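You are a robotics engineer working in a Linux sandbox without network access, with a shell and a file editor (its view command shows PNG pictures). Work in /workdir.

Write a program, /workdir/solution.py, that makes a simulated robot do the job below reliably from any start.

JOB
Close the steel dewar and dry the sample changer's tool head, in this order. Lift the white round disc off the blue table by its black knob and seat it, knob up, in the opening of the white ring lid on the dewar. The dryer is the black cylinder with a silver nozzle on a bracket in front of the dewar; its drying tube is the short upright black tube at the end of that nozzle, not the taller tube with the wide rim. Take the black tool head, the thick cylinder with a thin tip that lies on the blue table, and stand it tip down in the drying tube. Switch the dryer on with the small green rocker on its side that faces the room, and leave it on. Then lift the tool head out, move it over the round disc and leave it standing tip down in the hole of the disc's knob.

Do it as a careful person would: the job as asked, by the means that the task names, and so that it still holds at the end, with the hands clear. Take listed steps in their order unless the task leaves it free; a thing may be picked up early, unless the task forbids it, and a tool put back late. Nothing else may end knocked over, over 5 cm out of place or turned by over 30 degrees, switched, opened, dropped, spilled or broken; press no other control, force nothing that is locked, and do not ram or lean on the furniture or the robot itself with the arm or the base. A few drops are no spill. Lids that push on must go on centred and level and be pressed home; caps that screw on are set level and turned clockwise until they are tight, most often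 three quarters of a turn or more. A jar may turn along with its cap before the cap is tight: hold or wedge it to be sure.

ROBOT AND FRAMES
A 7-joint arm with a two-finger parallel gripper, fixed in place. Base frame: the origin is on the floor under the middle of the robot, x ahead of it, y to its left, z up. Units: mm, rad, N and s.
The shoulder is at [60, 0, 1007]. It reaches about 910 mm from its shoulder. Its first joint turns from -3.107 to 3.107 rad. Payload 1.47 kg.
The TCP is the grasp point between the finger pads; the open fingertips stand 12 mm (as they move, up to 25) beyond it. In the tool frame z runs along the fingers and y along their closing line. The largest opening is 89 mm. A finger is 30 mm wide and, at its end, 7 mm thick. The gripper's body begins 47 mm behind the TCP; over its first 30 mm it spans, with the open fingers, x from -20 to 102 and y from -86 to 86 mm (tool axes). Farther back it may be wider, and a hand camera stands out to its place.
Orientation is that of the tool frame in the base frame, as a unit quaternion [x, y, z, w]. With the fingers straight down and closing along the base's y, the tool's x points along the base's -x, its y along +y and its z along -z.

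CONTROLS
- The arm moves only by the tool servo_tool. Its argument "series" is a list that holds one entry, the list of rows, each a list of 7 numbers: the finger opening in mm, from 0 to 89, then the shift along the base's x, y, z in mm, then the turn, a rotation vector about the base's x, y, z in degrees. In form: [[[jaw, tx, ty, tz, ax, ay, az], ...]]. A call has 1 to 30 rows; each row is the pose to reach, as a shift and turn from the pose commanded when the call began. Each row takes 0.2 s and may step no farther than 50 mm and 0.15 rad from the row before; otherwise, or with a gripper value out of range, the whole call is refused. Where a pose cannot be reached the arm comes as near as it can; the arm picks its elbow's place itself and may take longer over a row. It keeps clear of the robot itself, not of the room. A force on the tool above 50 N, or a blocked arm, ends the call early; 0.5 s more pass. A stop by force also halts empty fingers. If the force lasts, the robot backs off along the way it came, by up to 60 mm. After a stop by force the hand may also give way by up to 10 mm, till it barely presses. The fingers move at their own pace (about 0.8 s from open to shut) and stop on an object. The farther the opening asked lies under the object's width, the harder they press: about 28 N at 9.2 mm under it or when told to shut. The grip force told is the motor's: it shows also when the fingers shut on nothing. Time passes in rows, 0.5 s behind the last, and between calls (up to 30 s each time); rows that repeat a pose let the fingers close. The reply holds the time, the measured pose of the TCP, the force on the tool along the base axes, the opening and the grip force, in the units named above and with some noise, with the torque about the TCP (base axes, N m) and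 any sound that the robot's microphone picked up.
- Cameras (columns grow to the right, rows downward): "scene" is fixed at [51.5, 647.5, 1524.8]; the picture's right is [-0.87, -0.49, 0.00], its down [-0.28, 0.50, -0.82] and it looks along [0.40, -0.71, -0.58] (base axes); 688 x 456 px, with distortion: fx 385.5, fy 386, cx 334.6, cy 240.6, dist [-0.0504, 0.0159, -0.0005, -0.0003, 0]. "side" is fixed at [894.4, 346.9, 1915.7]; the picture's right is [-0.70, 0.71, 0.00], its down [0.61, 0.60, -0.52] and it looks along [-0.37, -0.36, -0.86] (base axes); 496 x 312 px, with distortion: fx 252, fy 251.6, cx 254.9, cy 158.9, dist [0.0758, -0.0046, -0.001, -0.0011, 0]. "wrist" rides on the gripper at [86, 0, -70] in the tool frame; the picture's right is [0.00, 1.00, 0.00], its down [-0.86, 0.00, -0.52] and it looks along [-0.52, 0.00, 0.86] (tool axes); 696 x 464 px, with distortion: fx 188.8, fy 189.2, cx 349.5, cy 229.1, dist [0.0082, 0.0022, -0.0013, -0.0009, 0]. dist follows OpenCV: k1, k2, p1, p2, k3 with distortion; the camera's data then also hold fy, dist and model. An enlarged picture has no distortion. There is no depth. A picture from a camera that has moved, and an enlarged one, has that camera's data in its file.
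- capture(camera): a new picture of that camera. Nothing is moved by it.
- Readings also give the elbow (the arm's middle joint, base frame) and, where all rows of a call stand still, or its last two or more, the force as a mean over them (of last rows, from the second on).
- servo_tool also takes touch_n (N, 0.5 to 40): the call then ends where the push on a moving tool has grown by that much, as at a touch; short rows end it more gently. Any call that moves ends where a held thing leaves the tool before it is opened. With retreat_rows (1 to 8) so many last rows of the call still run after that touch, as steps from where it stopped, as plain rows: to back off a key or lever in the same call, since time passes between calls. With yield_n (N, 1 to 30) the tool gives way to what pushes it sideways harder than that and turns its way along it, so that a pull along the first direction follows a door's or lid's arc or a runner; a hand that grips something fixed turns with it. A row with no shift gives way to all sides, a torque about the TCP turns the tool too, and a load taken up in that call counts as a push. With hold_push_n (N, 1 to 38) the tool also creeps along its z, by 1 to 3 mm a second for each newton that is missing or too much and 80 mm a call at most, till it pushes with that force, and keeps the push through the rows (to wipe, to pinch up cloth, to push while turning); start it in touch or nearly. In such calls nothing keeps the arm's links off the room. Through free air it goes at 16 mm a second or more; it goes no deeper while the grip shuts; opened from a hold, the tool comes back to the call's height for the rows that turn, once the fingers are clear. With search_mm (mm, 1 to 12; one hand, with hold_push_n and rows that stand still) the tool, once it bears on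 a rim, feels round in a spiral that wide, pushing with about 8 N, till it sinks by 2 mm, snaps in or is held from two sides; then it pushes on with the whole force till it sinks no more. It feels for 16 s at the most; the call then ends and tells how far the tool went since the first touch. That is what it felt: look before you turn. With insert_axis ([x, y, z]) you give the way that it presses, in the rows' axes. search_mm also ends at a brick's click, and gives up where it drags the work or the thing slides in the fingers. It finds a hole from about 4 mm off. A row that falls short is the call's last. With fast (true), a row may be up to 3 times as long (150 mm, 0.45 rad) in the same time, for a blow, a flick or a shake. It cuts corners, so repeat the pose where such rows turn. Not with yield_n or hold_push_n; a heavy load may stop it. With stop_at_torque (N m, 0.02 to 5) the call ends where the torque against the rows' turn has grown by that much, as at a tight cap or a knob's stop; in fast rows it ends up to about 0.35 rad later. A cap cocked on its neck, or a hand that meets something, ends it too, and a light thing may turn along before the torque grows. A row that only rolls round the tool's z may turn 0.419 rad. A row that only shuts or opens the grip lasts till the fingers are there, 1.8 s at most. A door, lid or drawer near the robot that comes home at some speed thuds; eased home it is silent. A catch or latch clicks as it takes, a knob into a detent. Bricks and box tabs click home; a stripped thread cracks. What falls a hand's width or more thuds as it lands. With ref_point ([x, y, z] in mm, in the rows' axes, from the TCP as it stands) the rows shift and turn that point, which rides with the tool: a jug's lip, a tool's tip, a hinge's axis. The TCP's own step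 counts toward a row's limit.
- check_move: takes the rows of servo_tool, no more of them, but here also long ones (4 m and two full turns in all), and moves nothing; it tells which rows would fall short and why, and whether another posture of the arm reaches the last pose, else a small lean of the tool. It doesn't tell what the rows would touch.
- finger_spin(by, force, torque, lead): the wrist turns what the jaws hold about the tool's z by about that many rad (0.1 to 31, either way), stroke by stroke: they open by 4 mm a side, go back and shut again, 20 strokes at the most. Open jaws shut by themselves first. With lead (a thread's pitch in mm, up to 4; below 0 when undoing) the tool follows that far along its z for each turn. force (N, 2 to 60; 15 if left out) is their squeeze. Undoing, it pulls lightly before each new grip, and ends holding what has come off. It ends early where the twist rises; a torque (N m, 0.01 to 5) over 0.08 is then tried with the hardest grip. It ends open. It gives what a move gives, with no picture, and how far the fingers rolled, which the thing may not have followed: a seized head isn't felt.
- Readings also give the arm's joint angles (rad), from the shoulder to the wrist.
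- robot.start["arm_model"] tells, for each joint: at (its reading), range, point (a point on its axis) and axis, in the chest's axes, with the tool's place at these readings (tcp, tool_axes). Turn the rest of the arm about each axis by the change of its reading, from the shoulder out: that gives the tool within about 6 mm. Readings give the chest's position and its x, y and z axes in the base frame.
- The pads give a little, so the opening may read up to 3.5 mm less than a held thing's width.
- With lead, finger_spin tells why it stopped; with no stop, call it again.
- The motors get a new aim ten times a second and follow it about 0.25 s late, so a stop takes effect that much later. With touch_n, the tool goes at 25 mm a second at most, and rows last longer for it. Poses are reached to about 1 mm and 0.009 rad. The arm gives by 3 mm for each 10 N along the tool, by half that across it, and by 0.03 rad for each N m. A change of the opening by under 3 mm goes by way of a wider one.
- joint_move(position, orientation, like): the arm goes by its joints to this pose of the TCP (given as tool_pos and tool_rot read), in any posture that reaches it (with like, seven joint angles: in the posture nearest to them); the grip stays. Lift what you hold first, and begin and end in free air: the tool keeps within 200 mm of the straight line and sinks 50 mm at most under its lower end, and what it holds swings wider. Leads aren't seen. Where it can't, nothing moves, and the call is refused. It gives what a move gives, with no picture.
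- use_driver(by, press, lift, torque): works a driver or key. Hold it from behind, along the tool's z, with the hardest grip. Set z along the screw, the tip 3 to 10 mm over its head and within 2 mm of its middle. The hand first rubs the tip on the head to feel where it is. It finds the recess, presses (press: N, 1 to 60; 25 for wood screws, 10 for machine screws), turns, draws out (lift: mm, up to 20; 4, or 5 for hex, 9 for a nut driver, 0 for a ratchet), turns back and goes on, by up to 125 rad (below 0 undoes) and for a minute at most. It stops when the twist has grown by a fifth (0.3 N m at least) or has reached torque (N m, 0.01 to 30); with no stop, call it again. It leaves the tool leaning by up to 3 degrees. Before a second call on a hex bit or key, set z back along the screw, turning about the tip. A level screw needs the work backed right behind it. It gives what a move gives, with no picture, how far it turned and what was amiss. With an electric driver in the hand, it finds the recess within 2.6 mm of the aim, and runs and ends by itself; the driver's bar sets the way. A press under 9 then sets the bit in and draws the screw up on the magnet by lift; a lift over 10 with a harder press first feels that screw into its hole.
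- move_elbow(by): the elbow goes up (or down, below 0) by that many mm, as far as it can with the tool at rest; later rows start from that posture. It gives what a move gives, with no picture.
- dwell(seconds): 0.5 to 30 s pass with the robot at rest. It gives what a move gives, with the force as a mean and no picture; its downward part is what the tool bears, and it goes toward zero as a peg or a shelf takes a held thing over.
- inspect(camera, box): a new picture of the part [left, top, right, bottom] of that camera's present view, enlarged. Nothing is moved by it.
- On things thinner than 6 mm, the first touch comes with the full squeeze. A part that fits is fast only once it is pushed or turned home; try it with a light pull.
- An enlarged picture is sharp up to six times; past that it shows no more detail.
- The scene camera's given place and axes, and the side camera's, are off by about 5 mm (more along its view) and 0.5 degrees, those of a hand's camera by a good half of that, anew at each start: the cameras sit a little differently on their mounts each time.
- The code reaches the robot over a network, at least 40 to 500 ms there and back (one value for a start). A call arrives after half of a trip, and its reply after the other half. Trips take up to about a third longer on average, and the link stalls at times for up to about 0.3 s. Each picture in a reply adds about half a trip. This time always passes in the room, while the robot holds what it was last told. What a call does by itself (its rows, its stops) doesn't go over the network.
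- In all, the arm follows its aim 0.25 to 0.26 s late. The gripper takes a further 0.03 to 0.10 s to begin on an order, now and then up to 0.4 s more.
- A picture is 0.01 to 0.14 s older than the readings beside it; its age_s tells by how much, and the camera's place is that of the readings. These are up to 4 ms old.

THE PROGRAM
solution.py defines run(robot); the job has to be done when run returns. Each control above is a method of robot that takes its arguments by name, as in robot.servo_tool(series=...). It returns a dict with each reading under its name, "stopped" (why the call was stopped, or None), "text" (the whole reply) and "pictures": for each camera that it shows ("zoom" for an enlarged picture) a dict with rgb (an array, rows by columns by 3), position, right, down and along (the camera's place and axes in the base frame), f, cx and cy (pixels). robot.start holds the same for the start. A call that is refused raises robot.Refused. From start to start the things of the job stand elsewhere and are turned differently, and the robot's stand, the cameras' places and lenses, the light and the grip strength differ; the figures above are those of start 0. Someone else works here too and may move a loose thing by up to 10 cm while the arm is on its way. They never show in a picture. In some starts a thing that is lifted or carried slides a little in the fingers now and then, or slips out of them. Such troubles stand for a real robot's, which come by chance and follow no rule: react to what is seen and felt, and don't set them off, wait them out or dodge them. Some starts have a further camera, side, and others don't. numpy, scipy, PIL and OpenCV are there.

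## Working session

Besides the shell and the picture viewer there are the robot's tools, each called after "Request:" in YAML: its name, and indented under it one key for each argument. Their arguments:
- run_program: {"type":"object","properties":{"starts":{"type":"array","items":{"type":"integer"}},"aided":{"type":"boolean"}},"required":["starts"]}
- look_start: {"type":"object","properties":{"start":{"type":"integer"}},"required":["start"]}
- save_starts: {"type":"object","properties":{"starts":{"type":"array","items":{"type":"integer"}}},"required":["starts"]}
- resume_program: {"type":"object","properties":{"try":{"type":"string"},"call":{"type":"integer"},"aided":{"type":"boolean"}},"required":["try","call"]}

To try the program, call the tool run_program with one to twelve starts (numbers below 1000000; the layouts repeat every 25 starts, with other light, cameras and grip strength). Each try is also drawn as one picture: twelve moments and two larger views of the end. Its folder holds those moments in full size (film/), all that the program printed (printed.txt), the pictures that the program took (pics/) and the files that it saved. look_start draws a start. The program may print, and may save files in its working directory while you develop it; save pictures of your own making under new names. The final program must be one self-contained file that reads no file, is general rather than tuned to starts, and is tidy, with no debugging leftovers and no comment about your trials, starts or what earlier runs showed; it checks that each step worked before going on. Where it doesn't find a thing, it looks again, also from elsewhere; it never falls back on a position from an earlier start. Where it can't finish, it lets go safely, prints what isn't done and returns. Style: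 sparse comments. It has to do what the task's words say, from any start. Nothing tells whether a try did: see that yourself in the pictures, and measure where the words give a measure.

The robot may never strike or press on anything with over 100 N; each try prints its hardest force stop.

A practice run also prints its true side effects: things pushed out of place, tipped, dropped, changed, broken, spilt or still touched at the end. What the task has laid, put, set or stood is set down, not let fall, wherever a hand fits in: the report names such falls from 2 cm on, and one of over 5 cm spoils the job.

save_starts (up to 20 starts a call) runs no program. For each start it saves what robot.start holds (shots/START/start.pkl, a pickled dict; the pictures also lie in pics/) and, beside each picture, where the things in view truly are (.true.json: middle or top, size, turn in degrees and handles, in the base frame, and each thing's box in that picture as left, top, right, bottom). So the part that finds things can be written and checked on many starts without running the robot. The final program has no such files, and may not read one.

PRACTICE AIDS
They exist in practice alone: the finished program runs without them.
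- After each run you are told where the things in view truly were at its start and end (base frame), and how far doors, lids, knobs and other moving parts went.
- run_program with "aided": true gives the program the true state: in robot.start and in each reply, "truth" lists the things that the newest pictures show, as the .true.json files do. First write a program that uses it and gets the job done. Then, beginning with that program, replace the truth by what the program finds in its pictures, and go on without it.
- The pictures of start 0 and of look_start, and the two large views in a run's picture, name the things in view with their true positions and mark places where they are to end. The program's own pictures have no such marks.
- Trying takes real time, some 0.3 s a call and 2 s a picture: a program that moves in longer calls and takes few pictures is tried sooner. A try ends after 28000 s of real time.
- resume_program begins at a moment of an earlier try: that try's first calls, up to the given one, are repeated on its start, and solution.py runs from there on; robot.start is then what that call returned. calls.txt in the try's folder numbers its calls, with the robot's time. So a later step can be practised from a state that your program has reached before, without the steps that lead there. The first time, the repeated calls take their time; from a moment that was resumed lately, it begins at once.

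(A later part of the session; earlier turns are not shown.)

Request:
run_program:
  starts: [0,19,4]
  aided: true

```text
start 0: the program ran to its end; ended at 169 s after 106 calls; force stops 0; side effects: none; picture: runs/013_start0/film.png
truly, at the start (base frame, mm): round disc middle [680.0, 203.0, 815.0], turned 91.0 degrees; ring lid seat top [679.0, -218.0, 1008.0], turned -90.0 degrees; tool head middle [652.0, 422.0, 825.0], turned -90.0 degrees; drying tube top [435.0, -604.0, 882.0], turned -90.0 degrees; disc port top [680.0, 203.0, 786.0], turned 91.0 degrees
truly, at the end (base frame, mm): round disc middle [679.0, -218.0, 1023.0], turned -17.0 degrees; ring lid seat top [679.0, -218.0, 1008.0], turned -90.0 degrees; tool head middle [678.0, -215.0, 1086.0], turned -28.0 degrees; drying tube top [435.0, -604.0, 882.0], turned -90.0 degrees; dryer switch middle [397.0, -448.0, 863.0], turned to -12.0 degrees (shut 12.0, open -12.0); disc port top [679.0, -218.0, 994.0], turned -17.0 degrees; ring lid middle [679.0, -218.0, 1005.0], turned -90.0 degrees; cream cable tag middle [668.0, -54.0, 834.0], turned to -0.0 degrees (shut -70.0, open 70.0); blue sample puck middle [715.0, -284.0, 862.0], turned -90.0 degrees; yellow cable tag middle [681.0, -48.0, 825.0], turned to 0.0 degrees (shut -70.0, open 70.0)
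truly, parts that move: cream cable tag turns from -70 (shut) to 70 (open) degrees: -0 at the start, -0 to -0 on the way, -0 at the end; yellow cable tag turns from -70 (shut) to 70 (open) degrees: 0 at the start, 0 to 0 on the way, 0 at the end; dryer switch turns from 12 (shut) to -12 (open) degrees: 12 at the start, -12 to 12 on the way, -12 at the end; red stop button slides from 0 (shut) to 5 (open) mm: 0 at the start, 0 to 0 on the way, 0 at the end; goniometer turntable turns from -16 (shut) to 16 (open) degrees: 0 at the start, 0 to 0 on the way, 0 at the end; right mirror knob turns from -150 (shut) to 150 (open) degrees: 40 at the start, 40 to 40 on the way, 40 at the end; left mirror knob turns from -150 (shut) to 150 (open) degrees: 0 at the start, 0 to 0 on the way, 0 at the end
.3, -441.1, 868.5] F=[0.2, -0.9, 0.5] o=0.0 q=[-1.25, 0.17, -0.11, 2.35, 1.51, 0.87, -2.36]  
SWITCH -12.0
#84 servo t=133 p=[275.8, -442.2, 1066.8] F=[0.0, 0.5, 0.2] o=0.0 q=[-1.25, -0.21, -0.17, 2.24, 1.07, 1.01, -1.78]  
#85 servo t=135 p=[275.9, -442.3, 1066.6] F=[0.1, 0.3, -0.6] o=88.1 q=[-1.25, -0.21, -0.17, 2.24, 1.07, 1.01, -1.78]  
#86 joint t=138 p=[322.1, -540.6, 1126.3] F=[-0.4, -0.8, -0.1] o=88.1 q=[-1.11, -0.05, 0.04, 1.93, -0.32, 0.61, -2.66]  
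#87 servo t=140 p=[420.7, -540.5, 1077.9] F=[0.7, 0.0, 0.1] o=88.1 q=[-1.0, 0.16, 0.08, 1.79, -0.52, 0.6, -2.36]  
   TRUE tool head [433.0, -603.0, 975.0] 0 -67.0
#89 servo t=143 p=[429.8, -600.9, 1054.4] F=[-0.2, -0.5, 0.2] o=88.1 q=[-1.03, 0.36, 0.06, 1.59, -0.5, 0.59, -2.42]  
#91 servo t=145 p=[430.3, -600.4, 1054.9] F=[1.5, 1.4, 0.4] o=56.0 q=[-1.03, 0.36, 0.07, 1.6, -0.5, 0.58, -2.42]  
#92 servo t=148 p=[431.1, -600.4, 1122.4] F=[-0.4, -0.4, -4.4] o=56.0 q=[-1.03, 0.34, 0.09, 1.44, -0.43, 0.76, -2.51]  
   TRUE tool head [431.0, -604.0, 1043.0] 0 -67.0
#94 servo t=151 p=[414.8, -574.6, 1250.0] F=[1.2, 0.7, -2.8] o=56.0 q=[-1.01, 0.31, 0.11, 1.12, -0.36, 1.09, -2.64]  
   TRUE round disc [679.0, -218.0, 1023.0] 0 -17.0
#95 joint t=154 p=[679.2, -219.5, 1249.3] F=[0.6, -0.8, -4.4] o=56.0 q=[-0.25, 0.23, -0.01, 1.22, -0.31, 1.06, -2.65]  
#96 servo t=155 p=[677.6, -217.4, 1249.4] F=[-0.1, 0.9, -3.4] o=56.0 q=[-0.25, 0.21, -0.01, 1.26, -0.31, 1.03, -2.65]  
   TRUE tool head [681.0, -220.0, 1169.0] 1 -28.0
#98 servo t=157 p=[676.8, -216.3, 1222.5] F=[-0.3, -0.6, -4.1] o=56.0 q=[-0.25, 0.18, -0.01, 1.37, -0.33, 0.97, -2.61]  
   TRUE tool head [679.0, -219.0, 1143.0] 1 -28.0
#100 servo t=163 p=[675.6, -212.6, 1166.4] F=[0.0, 1.0, -2.9] o=56.0 q=[-0.24, 0.14, -0.02, 1.58, -0.38, 0.8, -2.53] stopped in row 21: the force on the tool changed by as much as was asked; the commanded po 
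   TRUE tool head [678.0, -215.0, 1087.0] 1 -28.0
#102 servo t=164 p=[675.6, -212.7, 1166.4] F=[-1.1, -0.6, 0.1] o=89.2 q=[-0.24, 0.14, -0.02, 1.58, -0.38, 0.8, -2.53]  
#103 dwell t=166 p=[675.6, -212.6, 1166.4] F=[0.3, -0.2, 0.4] o=89.2 q=[-0.24, 0.14, -0.02, 1.58, -0.38, 0.8, -2.53]  
   TRUE tool head [678.0, -215.0, 1086.0] 0 -28.0
#104 servo t=167 p=[626.2, -172.0, 1189.2] F=[-0.1, 0.2, -0.3] o=88.4 q=[-0.21, -0.05, 0.01, 1.74, -0.4, 0.86, -2.48]  
   TRUE tool head [678.0, -215.0, 1086.0] 0 -28.0
#106 servo t=169 p=[578.6, -135.0, 1248.8] F=[-0.6, 0.0, -0.4] o=88.7 q=[-0.18, -0.19, 0.04, 1.71, -0.39, 1.04, -2.48]

start 19: the program ran to its end; ended at 181 s after 106 calls; force stops 0; side effects: none; picture: runs/013_start19/film.png
truly, at the start (base frame, mm): round disc middle [451.0, 119.0, 815.0], turned 174.0 degrees; ring lid seat top [429.0, -268.0, 1008.0], turned -90.0 degrees; tool head middle [402.0, 372.0, 825.0], turned -90.0 degrees; drying tube top [185.0, -654.0, 882.0], turned -90.0 degrees; dryer switch middle [147.0, -498.0, 863.0], turned to 12.0 degrees (shut 12.0, open -12.0); disc port top [451.0, 119.0, 786.0], turned 174.0 degrees; ring lid middle [429.0, -268.0, 1005.0], turned -90.0 degrees; green sample puck middle [495.0, -228.0, 862.0], turned -90.0 degrees; blue sample puck middle [465.0, -334.0, 862.0], turned -90.0 degrees; yellow cable tag middle [431.0, -98.0, 825.0], turned to 0.0 degrees (shut -70.0, open 70.0); small spot lamp middle [648.0, -66.0, 943.0], turned -90.0 degrees
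truly, at the end (base frame, mm): round disc middle [428.0, -268.0, 1023.0], turned 46.0 degrees; ring lid seat top [429.0, -268.0, 1008.0], turned -90.0 degrees; tool head middle [247.0, -650.0, 756.0], turned -59.0 degrees; drying tube top [185.0, -654.0, 882.0], turned -90.0 degrees; disc port top [428.0, -268.0, 994.0], turned 46.0 degrees
truly, parts that move: dryer switch turns from 12 (shut) to -12 (open) degrees: 12 at the start, -12 to 12 on the way, -12 at the end; yellow cable tag turns from -70 (shut) to 70 (open) degrees: 0 at the start, 0 to 0 on the way, 0 at the end; red stop button slides from 0 (shut) to 5 (open) mm: 0 at the start, 0 to 0 on the way, 0 at the end; goniometer turntable turns from -16 (shut) to 16 (open) degrees: 0 at the start, 0 to 0 on the way, 0 at the end; right mirror knob turns from -150 (shut) to 150 (open) degrees: 40 at the start, 40 to 40 on the way, 40 at the end; left mirror knob turns from -150 (shut) to 150 (open) degrees: 0 at the start, 0 to 0 on the way, 0 at the end; cream cable tag turns from -70 (shut) to 70 (open) degrees: -0 at the start, -0 to -0 on the way, -0 at the end
3 q=[-1.22, -0.13, -0.22, 1.87, -0.32, 0.74, -2.7]  
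#82 servo t=142 p=[98.6, -578.7, 1176.6] F=[-0.4, 0.0, 0.6] o=0.3 q=[-1.22, -0.13, -0.22, 1.87, -0.31, 0.74, -2.7]  
#83 joint t=144 p=[25.8, -491.4, 1064.5] F=[-0.2, 0.4, 0.4] o=0.3 q=[-2.03, 0.12, -0.02, 1.83, 0.91, 1.55, -2.03]  
#86 servo t=147 p=[46.6, -493.0, 870.0] F=[0.3, 0.1, 0.3] o=0.3 q=[-1.99, 0.37, 0.03, 2.05, 1.02, 1.23, -2.38]  
#88 servo t=149 p=[103.3, -490.9, 870.4] F=[0.0, -0.6, -0.1] o=0.3 q=[-1.91, 0.31, 0.07, 2.14, 1.09, 1.13, -2.35]  
#89 servo t=152 p=[116.6, -492.7, 872.4] F=[-1.6, 0.7, 0.1] o=0.3 q=[-1.89, 0.3, 0.08, 2.14, 1.11, 1.12, -2.36] stopped in row 13: the force on the tool changed by as much as was asked; the commanded po ['heard: click']
#90 servo t=153 p=[46.6, -491.8, 870.6] F=[-0.8, 0.8, 0.6] o=0.3 q=[-1.96, 0.36, -0.0, 2.05, 1.02, 1.24, -2.38]  
SWITCH -12.0
#92 servo t=156 p=[25.8, -491.7, 1065.0] F=[-0.7, 0.0, 0.3] o=0.3 q=[-1.96, 0.12, -0.08, 1.83, 0.92, 1.56, -2.03]  
#93 servo t=157 p=[25.9, -491.9, 1064.0] F=[-1.5, -0.2, 0.0] o=88.7 q=[-1.96, 0.12, -0.09, 1.83, 0.92, 1.55, -2.04]  
#94 joint t=160 p=[98.9, -577.8, 1176.5] F=[-0.5, -0.1, 1.0] o=88.7 q=[-1.38, -0.13, -0.07, 1.87, -0.28, 0.73, -2.72]  
#95 servo t=161 p=[196.9, -578.4, 1126.4] F=[-0.3, 0.0, -0.3] o=88.7 q=[-1.3, -0.04, 0.04, 1.9, -0.46, 0.7, -2.4]  
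   TRUE tool head [247.0, -650.0, 756.0] 7 -59.0
#97 servo t=167 p=[300.1, -635.1, 1103.6] F=[0.8, 0.4, -0.8] o=88.7 q=[-1.18, 0.28, 0.07, 1.54, -0.58, 0.8, -2.22]  
#99 servo t=169 p=[299.9, -635.0, 1103.5] F=[-0.2, 0.1, -0.4] o=0.0 q=[-1.18, 0.28, 0.07, 1.55, -0.58, 0.8, -2.22]  
#100 servo t=172 p=[300.0, -635.3, 1173.1] F=[-1.4, 0.2, -0.1] o=0.0 q=[-1.17, 0.3, 0.08, 1.34, -0.51, 0.98, -2.33]  
   TRUE tool head [247.0, -650.0, 756.0] 7 -59.0
#102 servo t=174 p=[290.0, -607.0, 1250.0] F=[-0.3, -0.1, 0.2] o=0.0 q=[-1.15, 0.25, 0.09, 1.18, -0.47, 1.17, -2.41]  
   TRUE round disc [428.0, -268.0, 1023.0] 0 46.0
#103 joint t=177 p=[428.0, -267.6, 1249.6] F=[0.0, -0.1, 1.1] o=0.0 q=[-0.55, -0.47, 0.03, 1.96, -0.33, 1.04, -2.6]  
#104 servo t=178 p=[428.0, -268.4, 1249.8] F=[0.3, 0.9, 0.6] o=0.0 q=[-0.55, -0.47, 0.03, 1.96, -0.33, 1.04, -2.6]  
   TRUE tool head [247.0, -650.0, 756.0] 7 -59.0
#106 servo t=181 p=[511.7, -89.9, 1430.1] F=[-0.1, 0.2, 0.0] o=0.0 q=[-0.04, 0.3, 0.51, 0.42, -0.99, 2.04, -2.38]  ['out of reach, approached as far as the arm can: row 11 (row 11: the arm is stretched; short by 6.0 mm and 0.0 rad)']
TROUBLE a pose is out of reach

start 4: the program ran to its end; ended at 23 s after 16 calls; force stops 0; side effects: none; picture: runs/013_start4/film.png
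truly, at the start (base frame, mm): round disc middle [242.0, 647.0, 815.0], turned -149.0 degrees; ring lid seat top [528.0, 362.0, 1008.0], turned -45.0 degrees; tool head middle [56.0, 795.0, 825.0], turned -45.0 degrees; drying tube top [628.0, -84.0, 882.0], turned -45.0 degrees; disc port top [242.0, 647.0, 786.0], turned -149.0 degrees; ring lid middle [528.0, 362.0, 1005.0], turned -45.0 degrees
truly, at the end (base frame, mm): round disc middle [242.0, 647.0, 815.0], turned -149.0 degrees; ring lid seat top [528.0, 362.0, 1008.0], turned -45.0 degrees; tool head middle [56.0, 795.0, 825.0], turned -45.0 degrees; drying tube top [628.0, -84.0, 882.0], turned -45.0 degrees; disc port top [242.0, 647.0, 786.0], turned -149.0 degrees; right shutter lamp middle [406.0, 723.0, 885.0], turned -45.0 degrees; x-ray lamp middle [363.0, 787.0, 885.0], turned -45.0 degrees; spot lamp lead middle [487.0, 642.0, 883.0]; left shutter lamp middle [336.0, 869.0, 885.0], turned -45.0 degrees; small spot lamp middle [540.0, 660.0, 943.0], turned -45.0 degrees; left mirror knob middle [408.0, 921.0, 1039.0], turned to 0.0 degrees (shut -150.0, open 150.0); right mirror knob middle [564.0, 772.0, 1033.0], turned to 40.0 degrees (shut -150.0, open 150.0); ring lid middle [528.0, 362.0, 1005.0], turned -45.0 degrees; lamp lead middle [425.0, 800.0, 809.0]; lamp lead middle [401.0, 854.0, 809.0]; green sample puck middle [546.0, 437.0, 862.0], turned -45.0 degrees
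truly, parts that move: red stop button slides from 0 (shut) to 5 (open) mm: 0 at the start, 0 to 0 on the way, 0 at the end; dryer switch turns from 12 (shut) to -12 (open) degrees: 12 at the start, 12 to 12 on the way, 12 at the end; goniometer turntable turns from -16 (shut) to 16 (open) degrees: 0 at the start, 0 to 0 on the way, 0 at the end; left mirror knob turns from -150 (shut) to 150 (open) degrees: 0 at the start, 0 to 0 on the way, 0 at the end; right mirror knob turns from -150 (shut) to 150 (open) degrees: 40 at the start, 40 to 40 on the way, 40 at the end
   TRUE ring lid seat None None -45.0
#1 joint t=4 p=[330.2, 209.2, 1169.2] F=[-0.8, 0.1, -0.3] o=88.5 q=[0.67, -1.27, -0.02, 2.93, -0.06, 0.29, 0.04]  
#4 joint t=8 p=[406.5, 267.9, 1192.7] F=[0.1, 0.3, 1.2] o=88.5 q=[0.66, -0.61, -0.0, 2.24, -0.0, 0.82, -1.39]  
#6 joint t=12 p=[405.9, 267.3, 1191.9] F=[0.1, 0.3, 0.0] o=88.5 q=[0.61, -0.62, 0.04, 2.25, 0.04, 0.81, 1.37]  
#8 joint t=15 p=[406.3, 267.7, 1192.0] F=[0.7, 0.0, 0.5] o=88.5 q=[0.66, -0.61, -0.0, 2.25, -0.0, 0.81, 0.0]  
#11 joint t=18 p=[556.2, -73.1, 1112.5] F=[-0.7, -0.6, -0.5] o=88.5 q=[-0.14, -0.4, -0.0, 2.35, 0.0, 0.47, -0.0]  
#14 joint t=20 p=[538.5, 310.1, 1117.0] F=[-0.2, -0.1, 0.0] o=88.5 q=[0.55, -0.13, 0.03, 2.02, 0.0, 0.62, 0.0]  
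#15 joint t=23 p=[236.3, 609.2, 1103.0] F=[0.4, -0.2, -0.5] o=88.5 q=[1.28, 0.13, 0.01, 1.7, -0.0, 0.76, 0.0]  
   TRUE round disc [242.0, 647.0, 815.0] 0 -149.0
TROUBLE a pose is out of reach
```

```bash
cd /workdir && ls && ls runs | tail -20 && cat src/a_base.py src/b_arm.py
```

```text
armconst.py
kin.py
lib0.py
main.py
main_tube.py
meas.py
montage.py
pics
runs
shots
solution.py
src
start0
t1.py
t2.py
t3.py
tools_list.py
v
003_start15
003_start2
003_start8
004_start13
005_start13
006_start13
007_start13
008_start13
009_start13
010_start13
011_start13
012_start13
013_start0
013_start19
013_start4
"""Close the dewar, dry the tool head and stand it in the disc. Units: mm, degrees, N."""
import cv2
import numpy as np
from scipy.ndimage import gaussian_filter1d, map_coordinates
from scipy.optimize import least_squares
from scipy.signal import fftconvolve
from scipy.spatial.transform import Rotation

UP = np.array([0.0, 0.0, 1.0])
OPEN, SHUT = 89.0, 0.0


class Trouble(Exception):
    """A step did not work out."""


def unit(v):
    v = np.asarray(v, float)
    return v / np.linalg.norm(v, axis=-1, keepdims=True)


def norm(v):
    return float(np.linalg.norm(v))


def turn(vector):
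    return Rotation.from_rotvec(vector, degrees=True).as_matrix()


def turn_vector(matrix):
    return Rotation.from_matrix(matrix).as_rotvec(degrees=True)


def bearing(v):
    return float(np.degrees(np.arctan2(v[1], v[0])))


def heading(azimuth):
    return turn(azimuth * UP)[:, 0]


def angle(a, b):
    return float(np.degrees(np.arccos(np.clip(unit(a) @ unit(b), -1, 1))))


def wrap(degrees):
    return (degrees + 180) % 360 - 180


def swing(a, b):
    """The shortest rotation that takes direction a to direction b."""
    axis = np.cross(a, b)
    return turn(unit(axis) * angle(a, b)) if norm(axis) > 1e-9 else np.eye(3)


def aim(azimuth, tilt, roll=0.0):
    """Fingers tilted from straight down toward the azimuth; unrolled, the camera is on top."""
    return turn(azimuth * UP) @ turn([0, -tilt, 0]) @ np.diag([1.0, -1.0, -1.0]) @ turn(roll * UP)


def at_height(point, z):
    return np.array([point[0], point[1], z])


def fingertip(opening):
    """How far the fingertips stand beyond the TCP."""
    return float(np.interp(opening, [0, 28, 57, 72, 80, 89], [24.4, 25, 21.9, 18.1, 15.7, 12.4]))


class Kinematics:
    def __init__(self, start):
        model = start["arm_model"]
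        chest, origin = np.array(start["chest axes"]).T, np.array(start["chest position"])
        self.zero = np.array(model["at"])
        self.low, self.high = np.array(model["range"]).T
        self.points = np.array(model["point"]) @ chest.T + origin
        self.axes = unit(np.array(model["axis"]) @ chest.T)
        self.tcp = chest @ model["tcp"] + origin
        self.rot = Rotation.from_matrix(chest @ np.array(model["tool_axes"]).T).as_matrix()
        self.shoulder = self.points[0]

    def forward(self, q):
        steps = Rotation.from_rotvec(self.axes * (q - self.zero)[:, None]).as_matrix()
        rot, shift, points, axes = np.eye(3), np.zeros(3), [], []
        for point, axis, step in zip(self.points, self.axes, steps):
            points.append(rot @ point + shift)
            axes.append(rot @ axis)
            shift = shift + rot @ (point - step @ point)
            rot = rot @ step
        return rot @ self.tcp + shift, rot @ self.rot, np.array(points), np.array(axes)

    def _strain(self, q):
        """Residuals that favour an upright elbow, a plain wrist and room to the joints' ends."""
        room = np.minimum(q - self.low, self.high - q)
        stretch = max(0.0, 1.0 - q[3])
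        return np.r_[q[2], 0.35 * q[4], 3 * np.maximum(0, 0.4 - room), 3 * stretch]

    def posture(self, pos, rot, near):
        """The most comfortable joint angles for a pose and their cost, or (None, inf)."""
        def residuals(q):
            p, r = self.forward(q)[:2]
            return np.r_[p - pos, 4 * turn_vector(r @ rot.T), self._strain(q)]

        azimuth = np.radians(bearing(pos - self.shoulder))
        best = None, np.inf
        for roll in (0.0, 2.2, -2.2):
            seed = np.clip([azimuth, 0.3, 0, 1.6, 0, 0.9, roll], self.low + 0.1, self.high - 0.1)
            fit = least_squares(residuals, seed, bounds=(self.low, self.high), max_nfev=40, ftol=1e-4)
            cost = norm(fit.fun[6:]) ** 2 + 0.002 * norm(fit.x - near) ** 2
            if norm(fit.fun[:6]) < 1.5 and cost < best[1]:
                best = fit.x, cost
        return best


class Arm:
    def __init__(self, robot):
        self.robot = robot
        self.state = robot.start
        self.model = Kinematics(robot.start)
        self.jaw = OPEN
        self.heard = ""

    @property
    def pos(self):
        return np.array(self.state["tool_pos"], float)

    @property
    def rot(self):
        return Rotation.from_quat(self.state["tool_rot"]).as_matrix()

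    @property
    def joints(self):
        return np.array(self.state["joint angles"], float)

    @property
    def opening(self):
        return self.state["opening"]

    def radial(self, point):
        return bearing(point - self.model.shoulder)

    def _note(self, reply):
        self.state = reply
        self.heard += " ".join(line for line in reply["text"].splitlines() if line.startswith("heard"))
        return reply["stopped"]

    def _rows(self, poses, **options):
        """Passes through the poses, one a row. Returns why it stopped early, or None."""
        for first in range(0, len(poses), 30):
            rows = [[self.jaw, *(p - self.pos), *turn_vector(r @ self.rot.T)] for p, r in poses[first:first + 30]]
            stopped = self._note(self.robot.servo_tool(series=[np.array(rows).tolist()], **options))
            if stopped:
                return stopped
        return None

    def line(self, pos, rot=None, step=25.0, touch=None):
        """Moves the TCP straight to a pose. Returns why it stopped early, or None."""
        start, first = self.pos, self.rot
        twist = np.zeros(3) if rot is None else turn_vector(rot @ first.T)
        count = int(max(norm(pos - start) / step, norm(twist) / 5)) + 1
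        poses = [(start + (pos - start) * k, turn(twist * k) @ first) for k in np.arange(1, count + 1) / count]
        return self._rows(poses, **({"touch_n": touch} if touch else {}))

    def move(self, pos, rot=None, step=25.0):
        """A straight move through free air that has to arrive."""
        rot = self.rot if rot is None else rot
        stopped = self.line(pos, rot, step)
        if stopped:
            raise Trouble("a move was stopped: " + stopped)
        if not self._is_at(pos, rot):
            self.travel(pos, rot)

    def _is_at(self, pos, rot):
        return norm(pos - self.pos) < 6 and norm(turn_vector(rot @ self.rot.T)) < 2.5

    def travel(self, pos, rot):
        """Goes by the joints, in short legs, to a comfortable posture at the pose."""
        start = self.joints
        goal = self.model.posture(pos, rot, start)[0]
        if goal is None:
            raise Trouble("a pose is out of reach")
        change = goal - start
        legs = int(abs(change[0] + change[2]) / 0.9) + 1
        for leg in range(1, legs + 1):
            q = start + change * leg / legs
            p, r = (pos, rot) if leg == legs else self.model.forward(q)[:2]
            try:
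                stopped = self._note(self.robot.joint_move(
                    position=p.tolist(), orientation=Rotation.from_matrix(r).as_quat().tolist(), like=q.tolist()))
            except self.robot.Refused:
                count = int(np.abs(q - self.joints).sum() / 0.06) + 2
                path = np.linspace(self.joints, q, count)[1:]
                stopped = self._rows([self.model.forward(k)[:2] for k in path])
            if stopped:
                raise Trouble("a move was stopped: " + stopped)
        if not self._is_at(pos, rot):
            self.line(pos, rot)
        if not self._is_at(pos, rot):
            raise Trouble("the arm fell short of a pose")

    def within_reach(self, pos, rot):
        """The position, drawn toward the robot until the elbow stays well bent."""
        inward = -heading(self.radial(pos))
        for pull in range(0, 300, 30):
            q = self.model.posture(pos + pull * inward, rot, self.joints)[0]
            if q is not None and q[3] > 1.0:
                break
        return pos + pull * inward

    def grip(self, opening):
        self.jaw = float(opening)
        self._rows([(self.pos, self.rot)])

    def rest(self, seconds):
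        self._note(self.robot.dwell(seconds=seconds))

    def weight(self):
        self.rest(0.8)
        return -self.state["mean force"][2]
```

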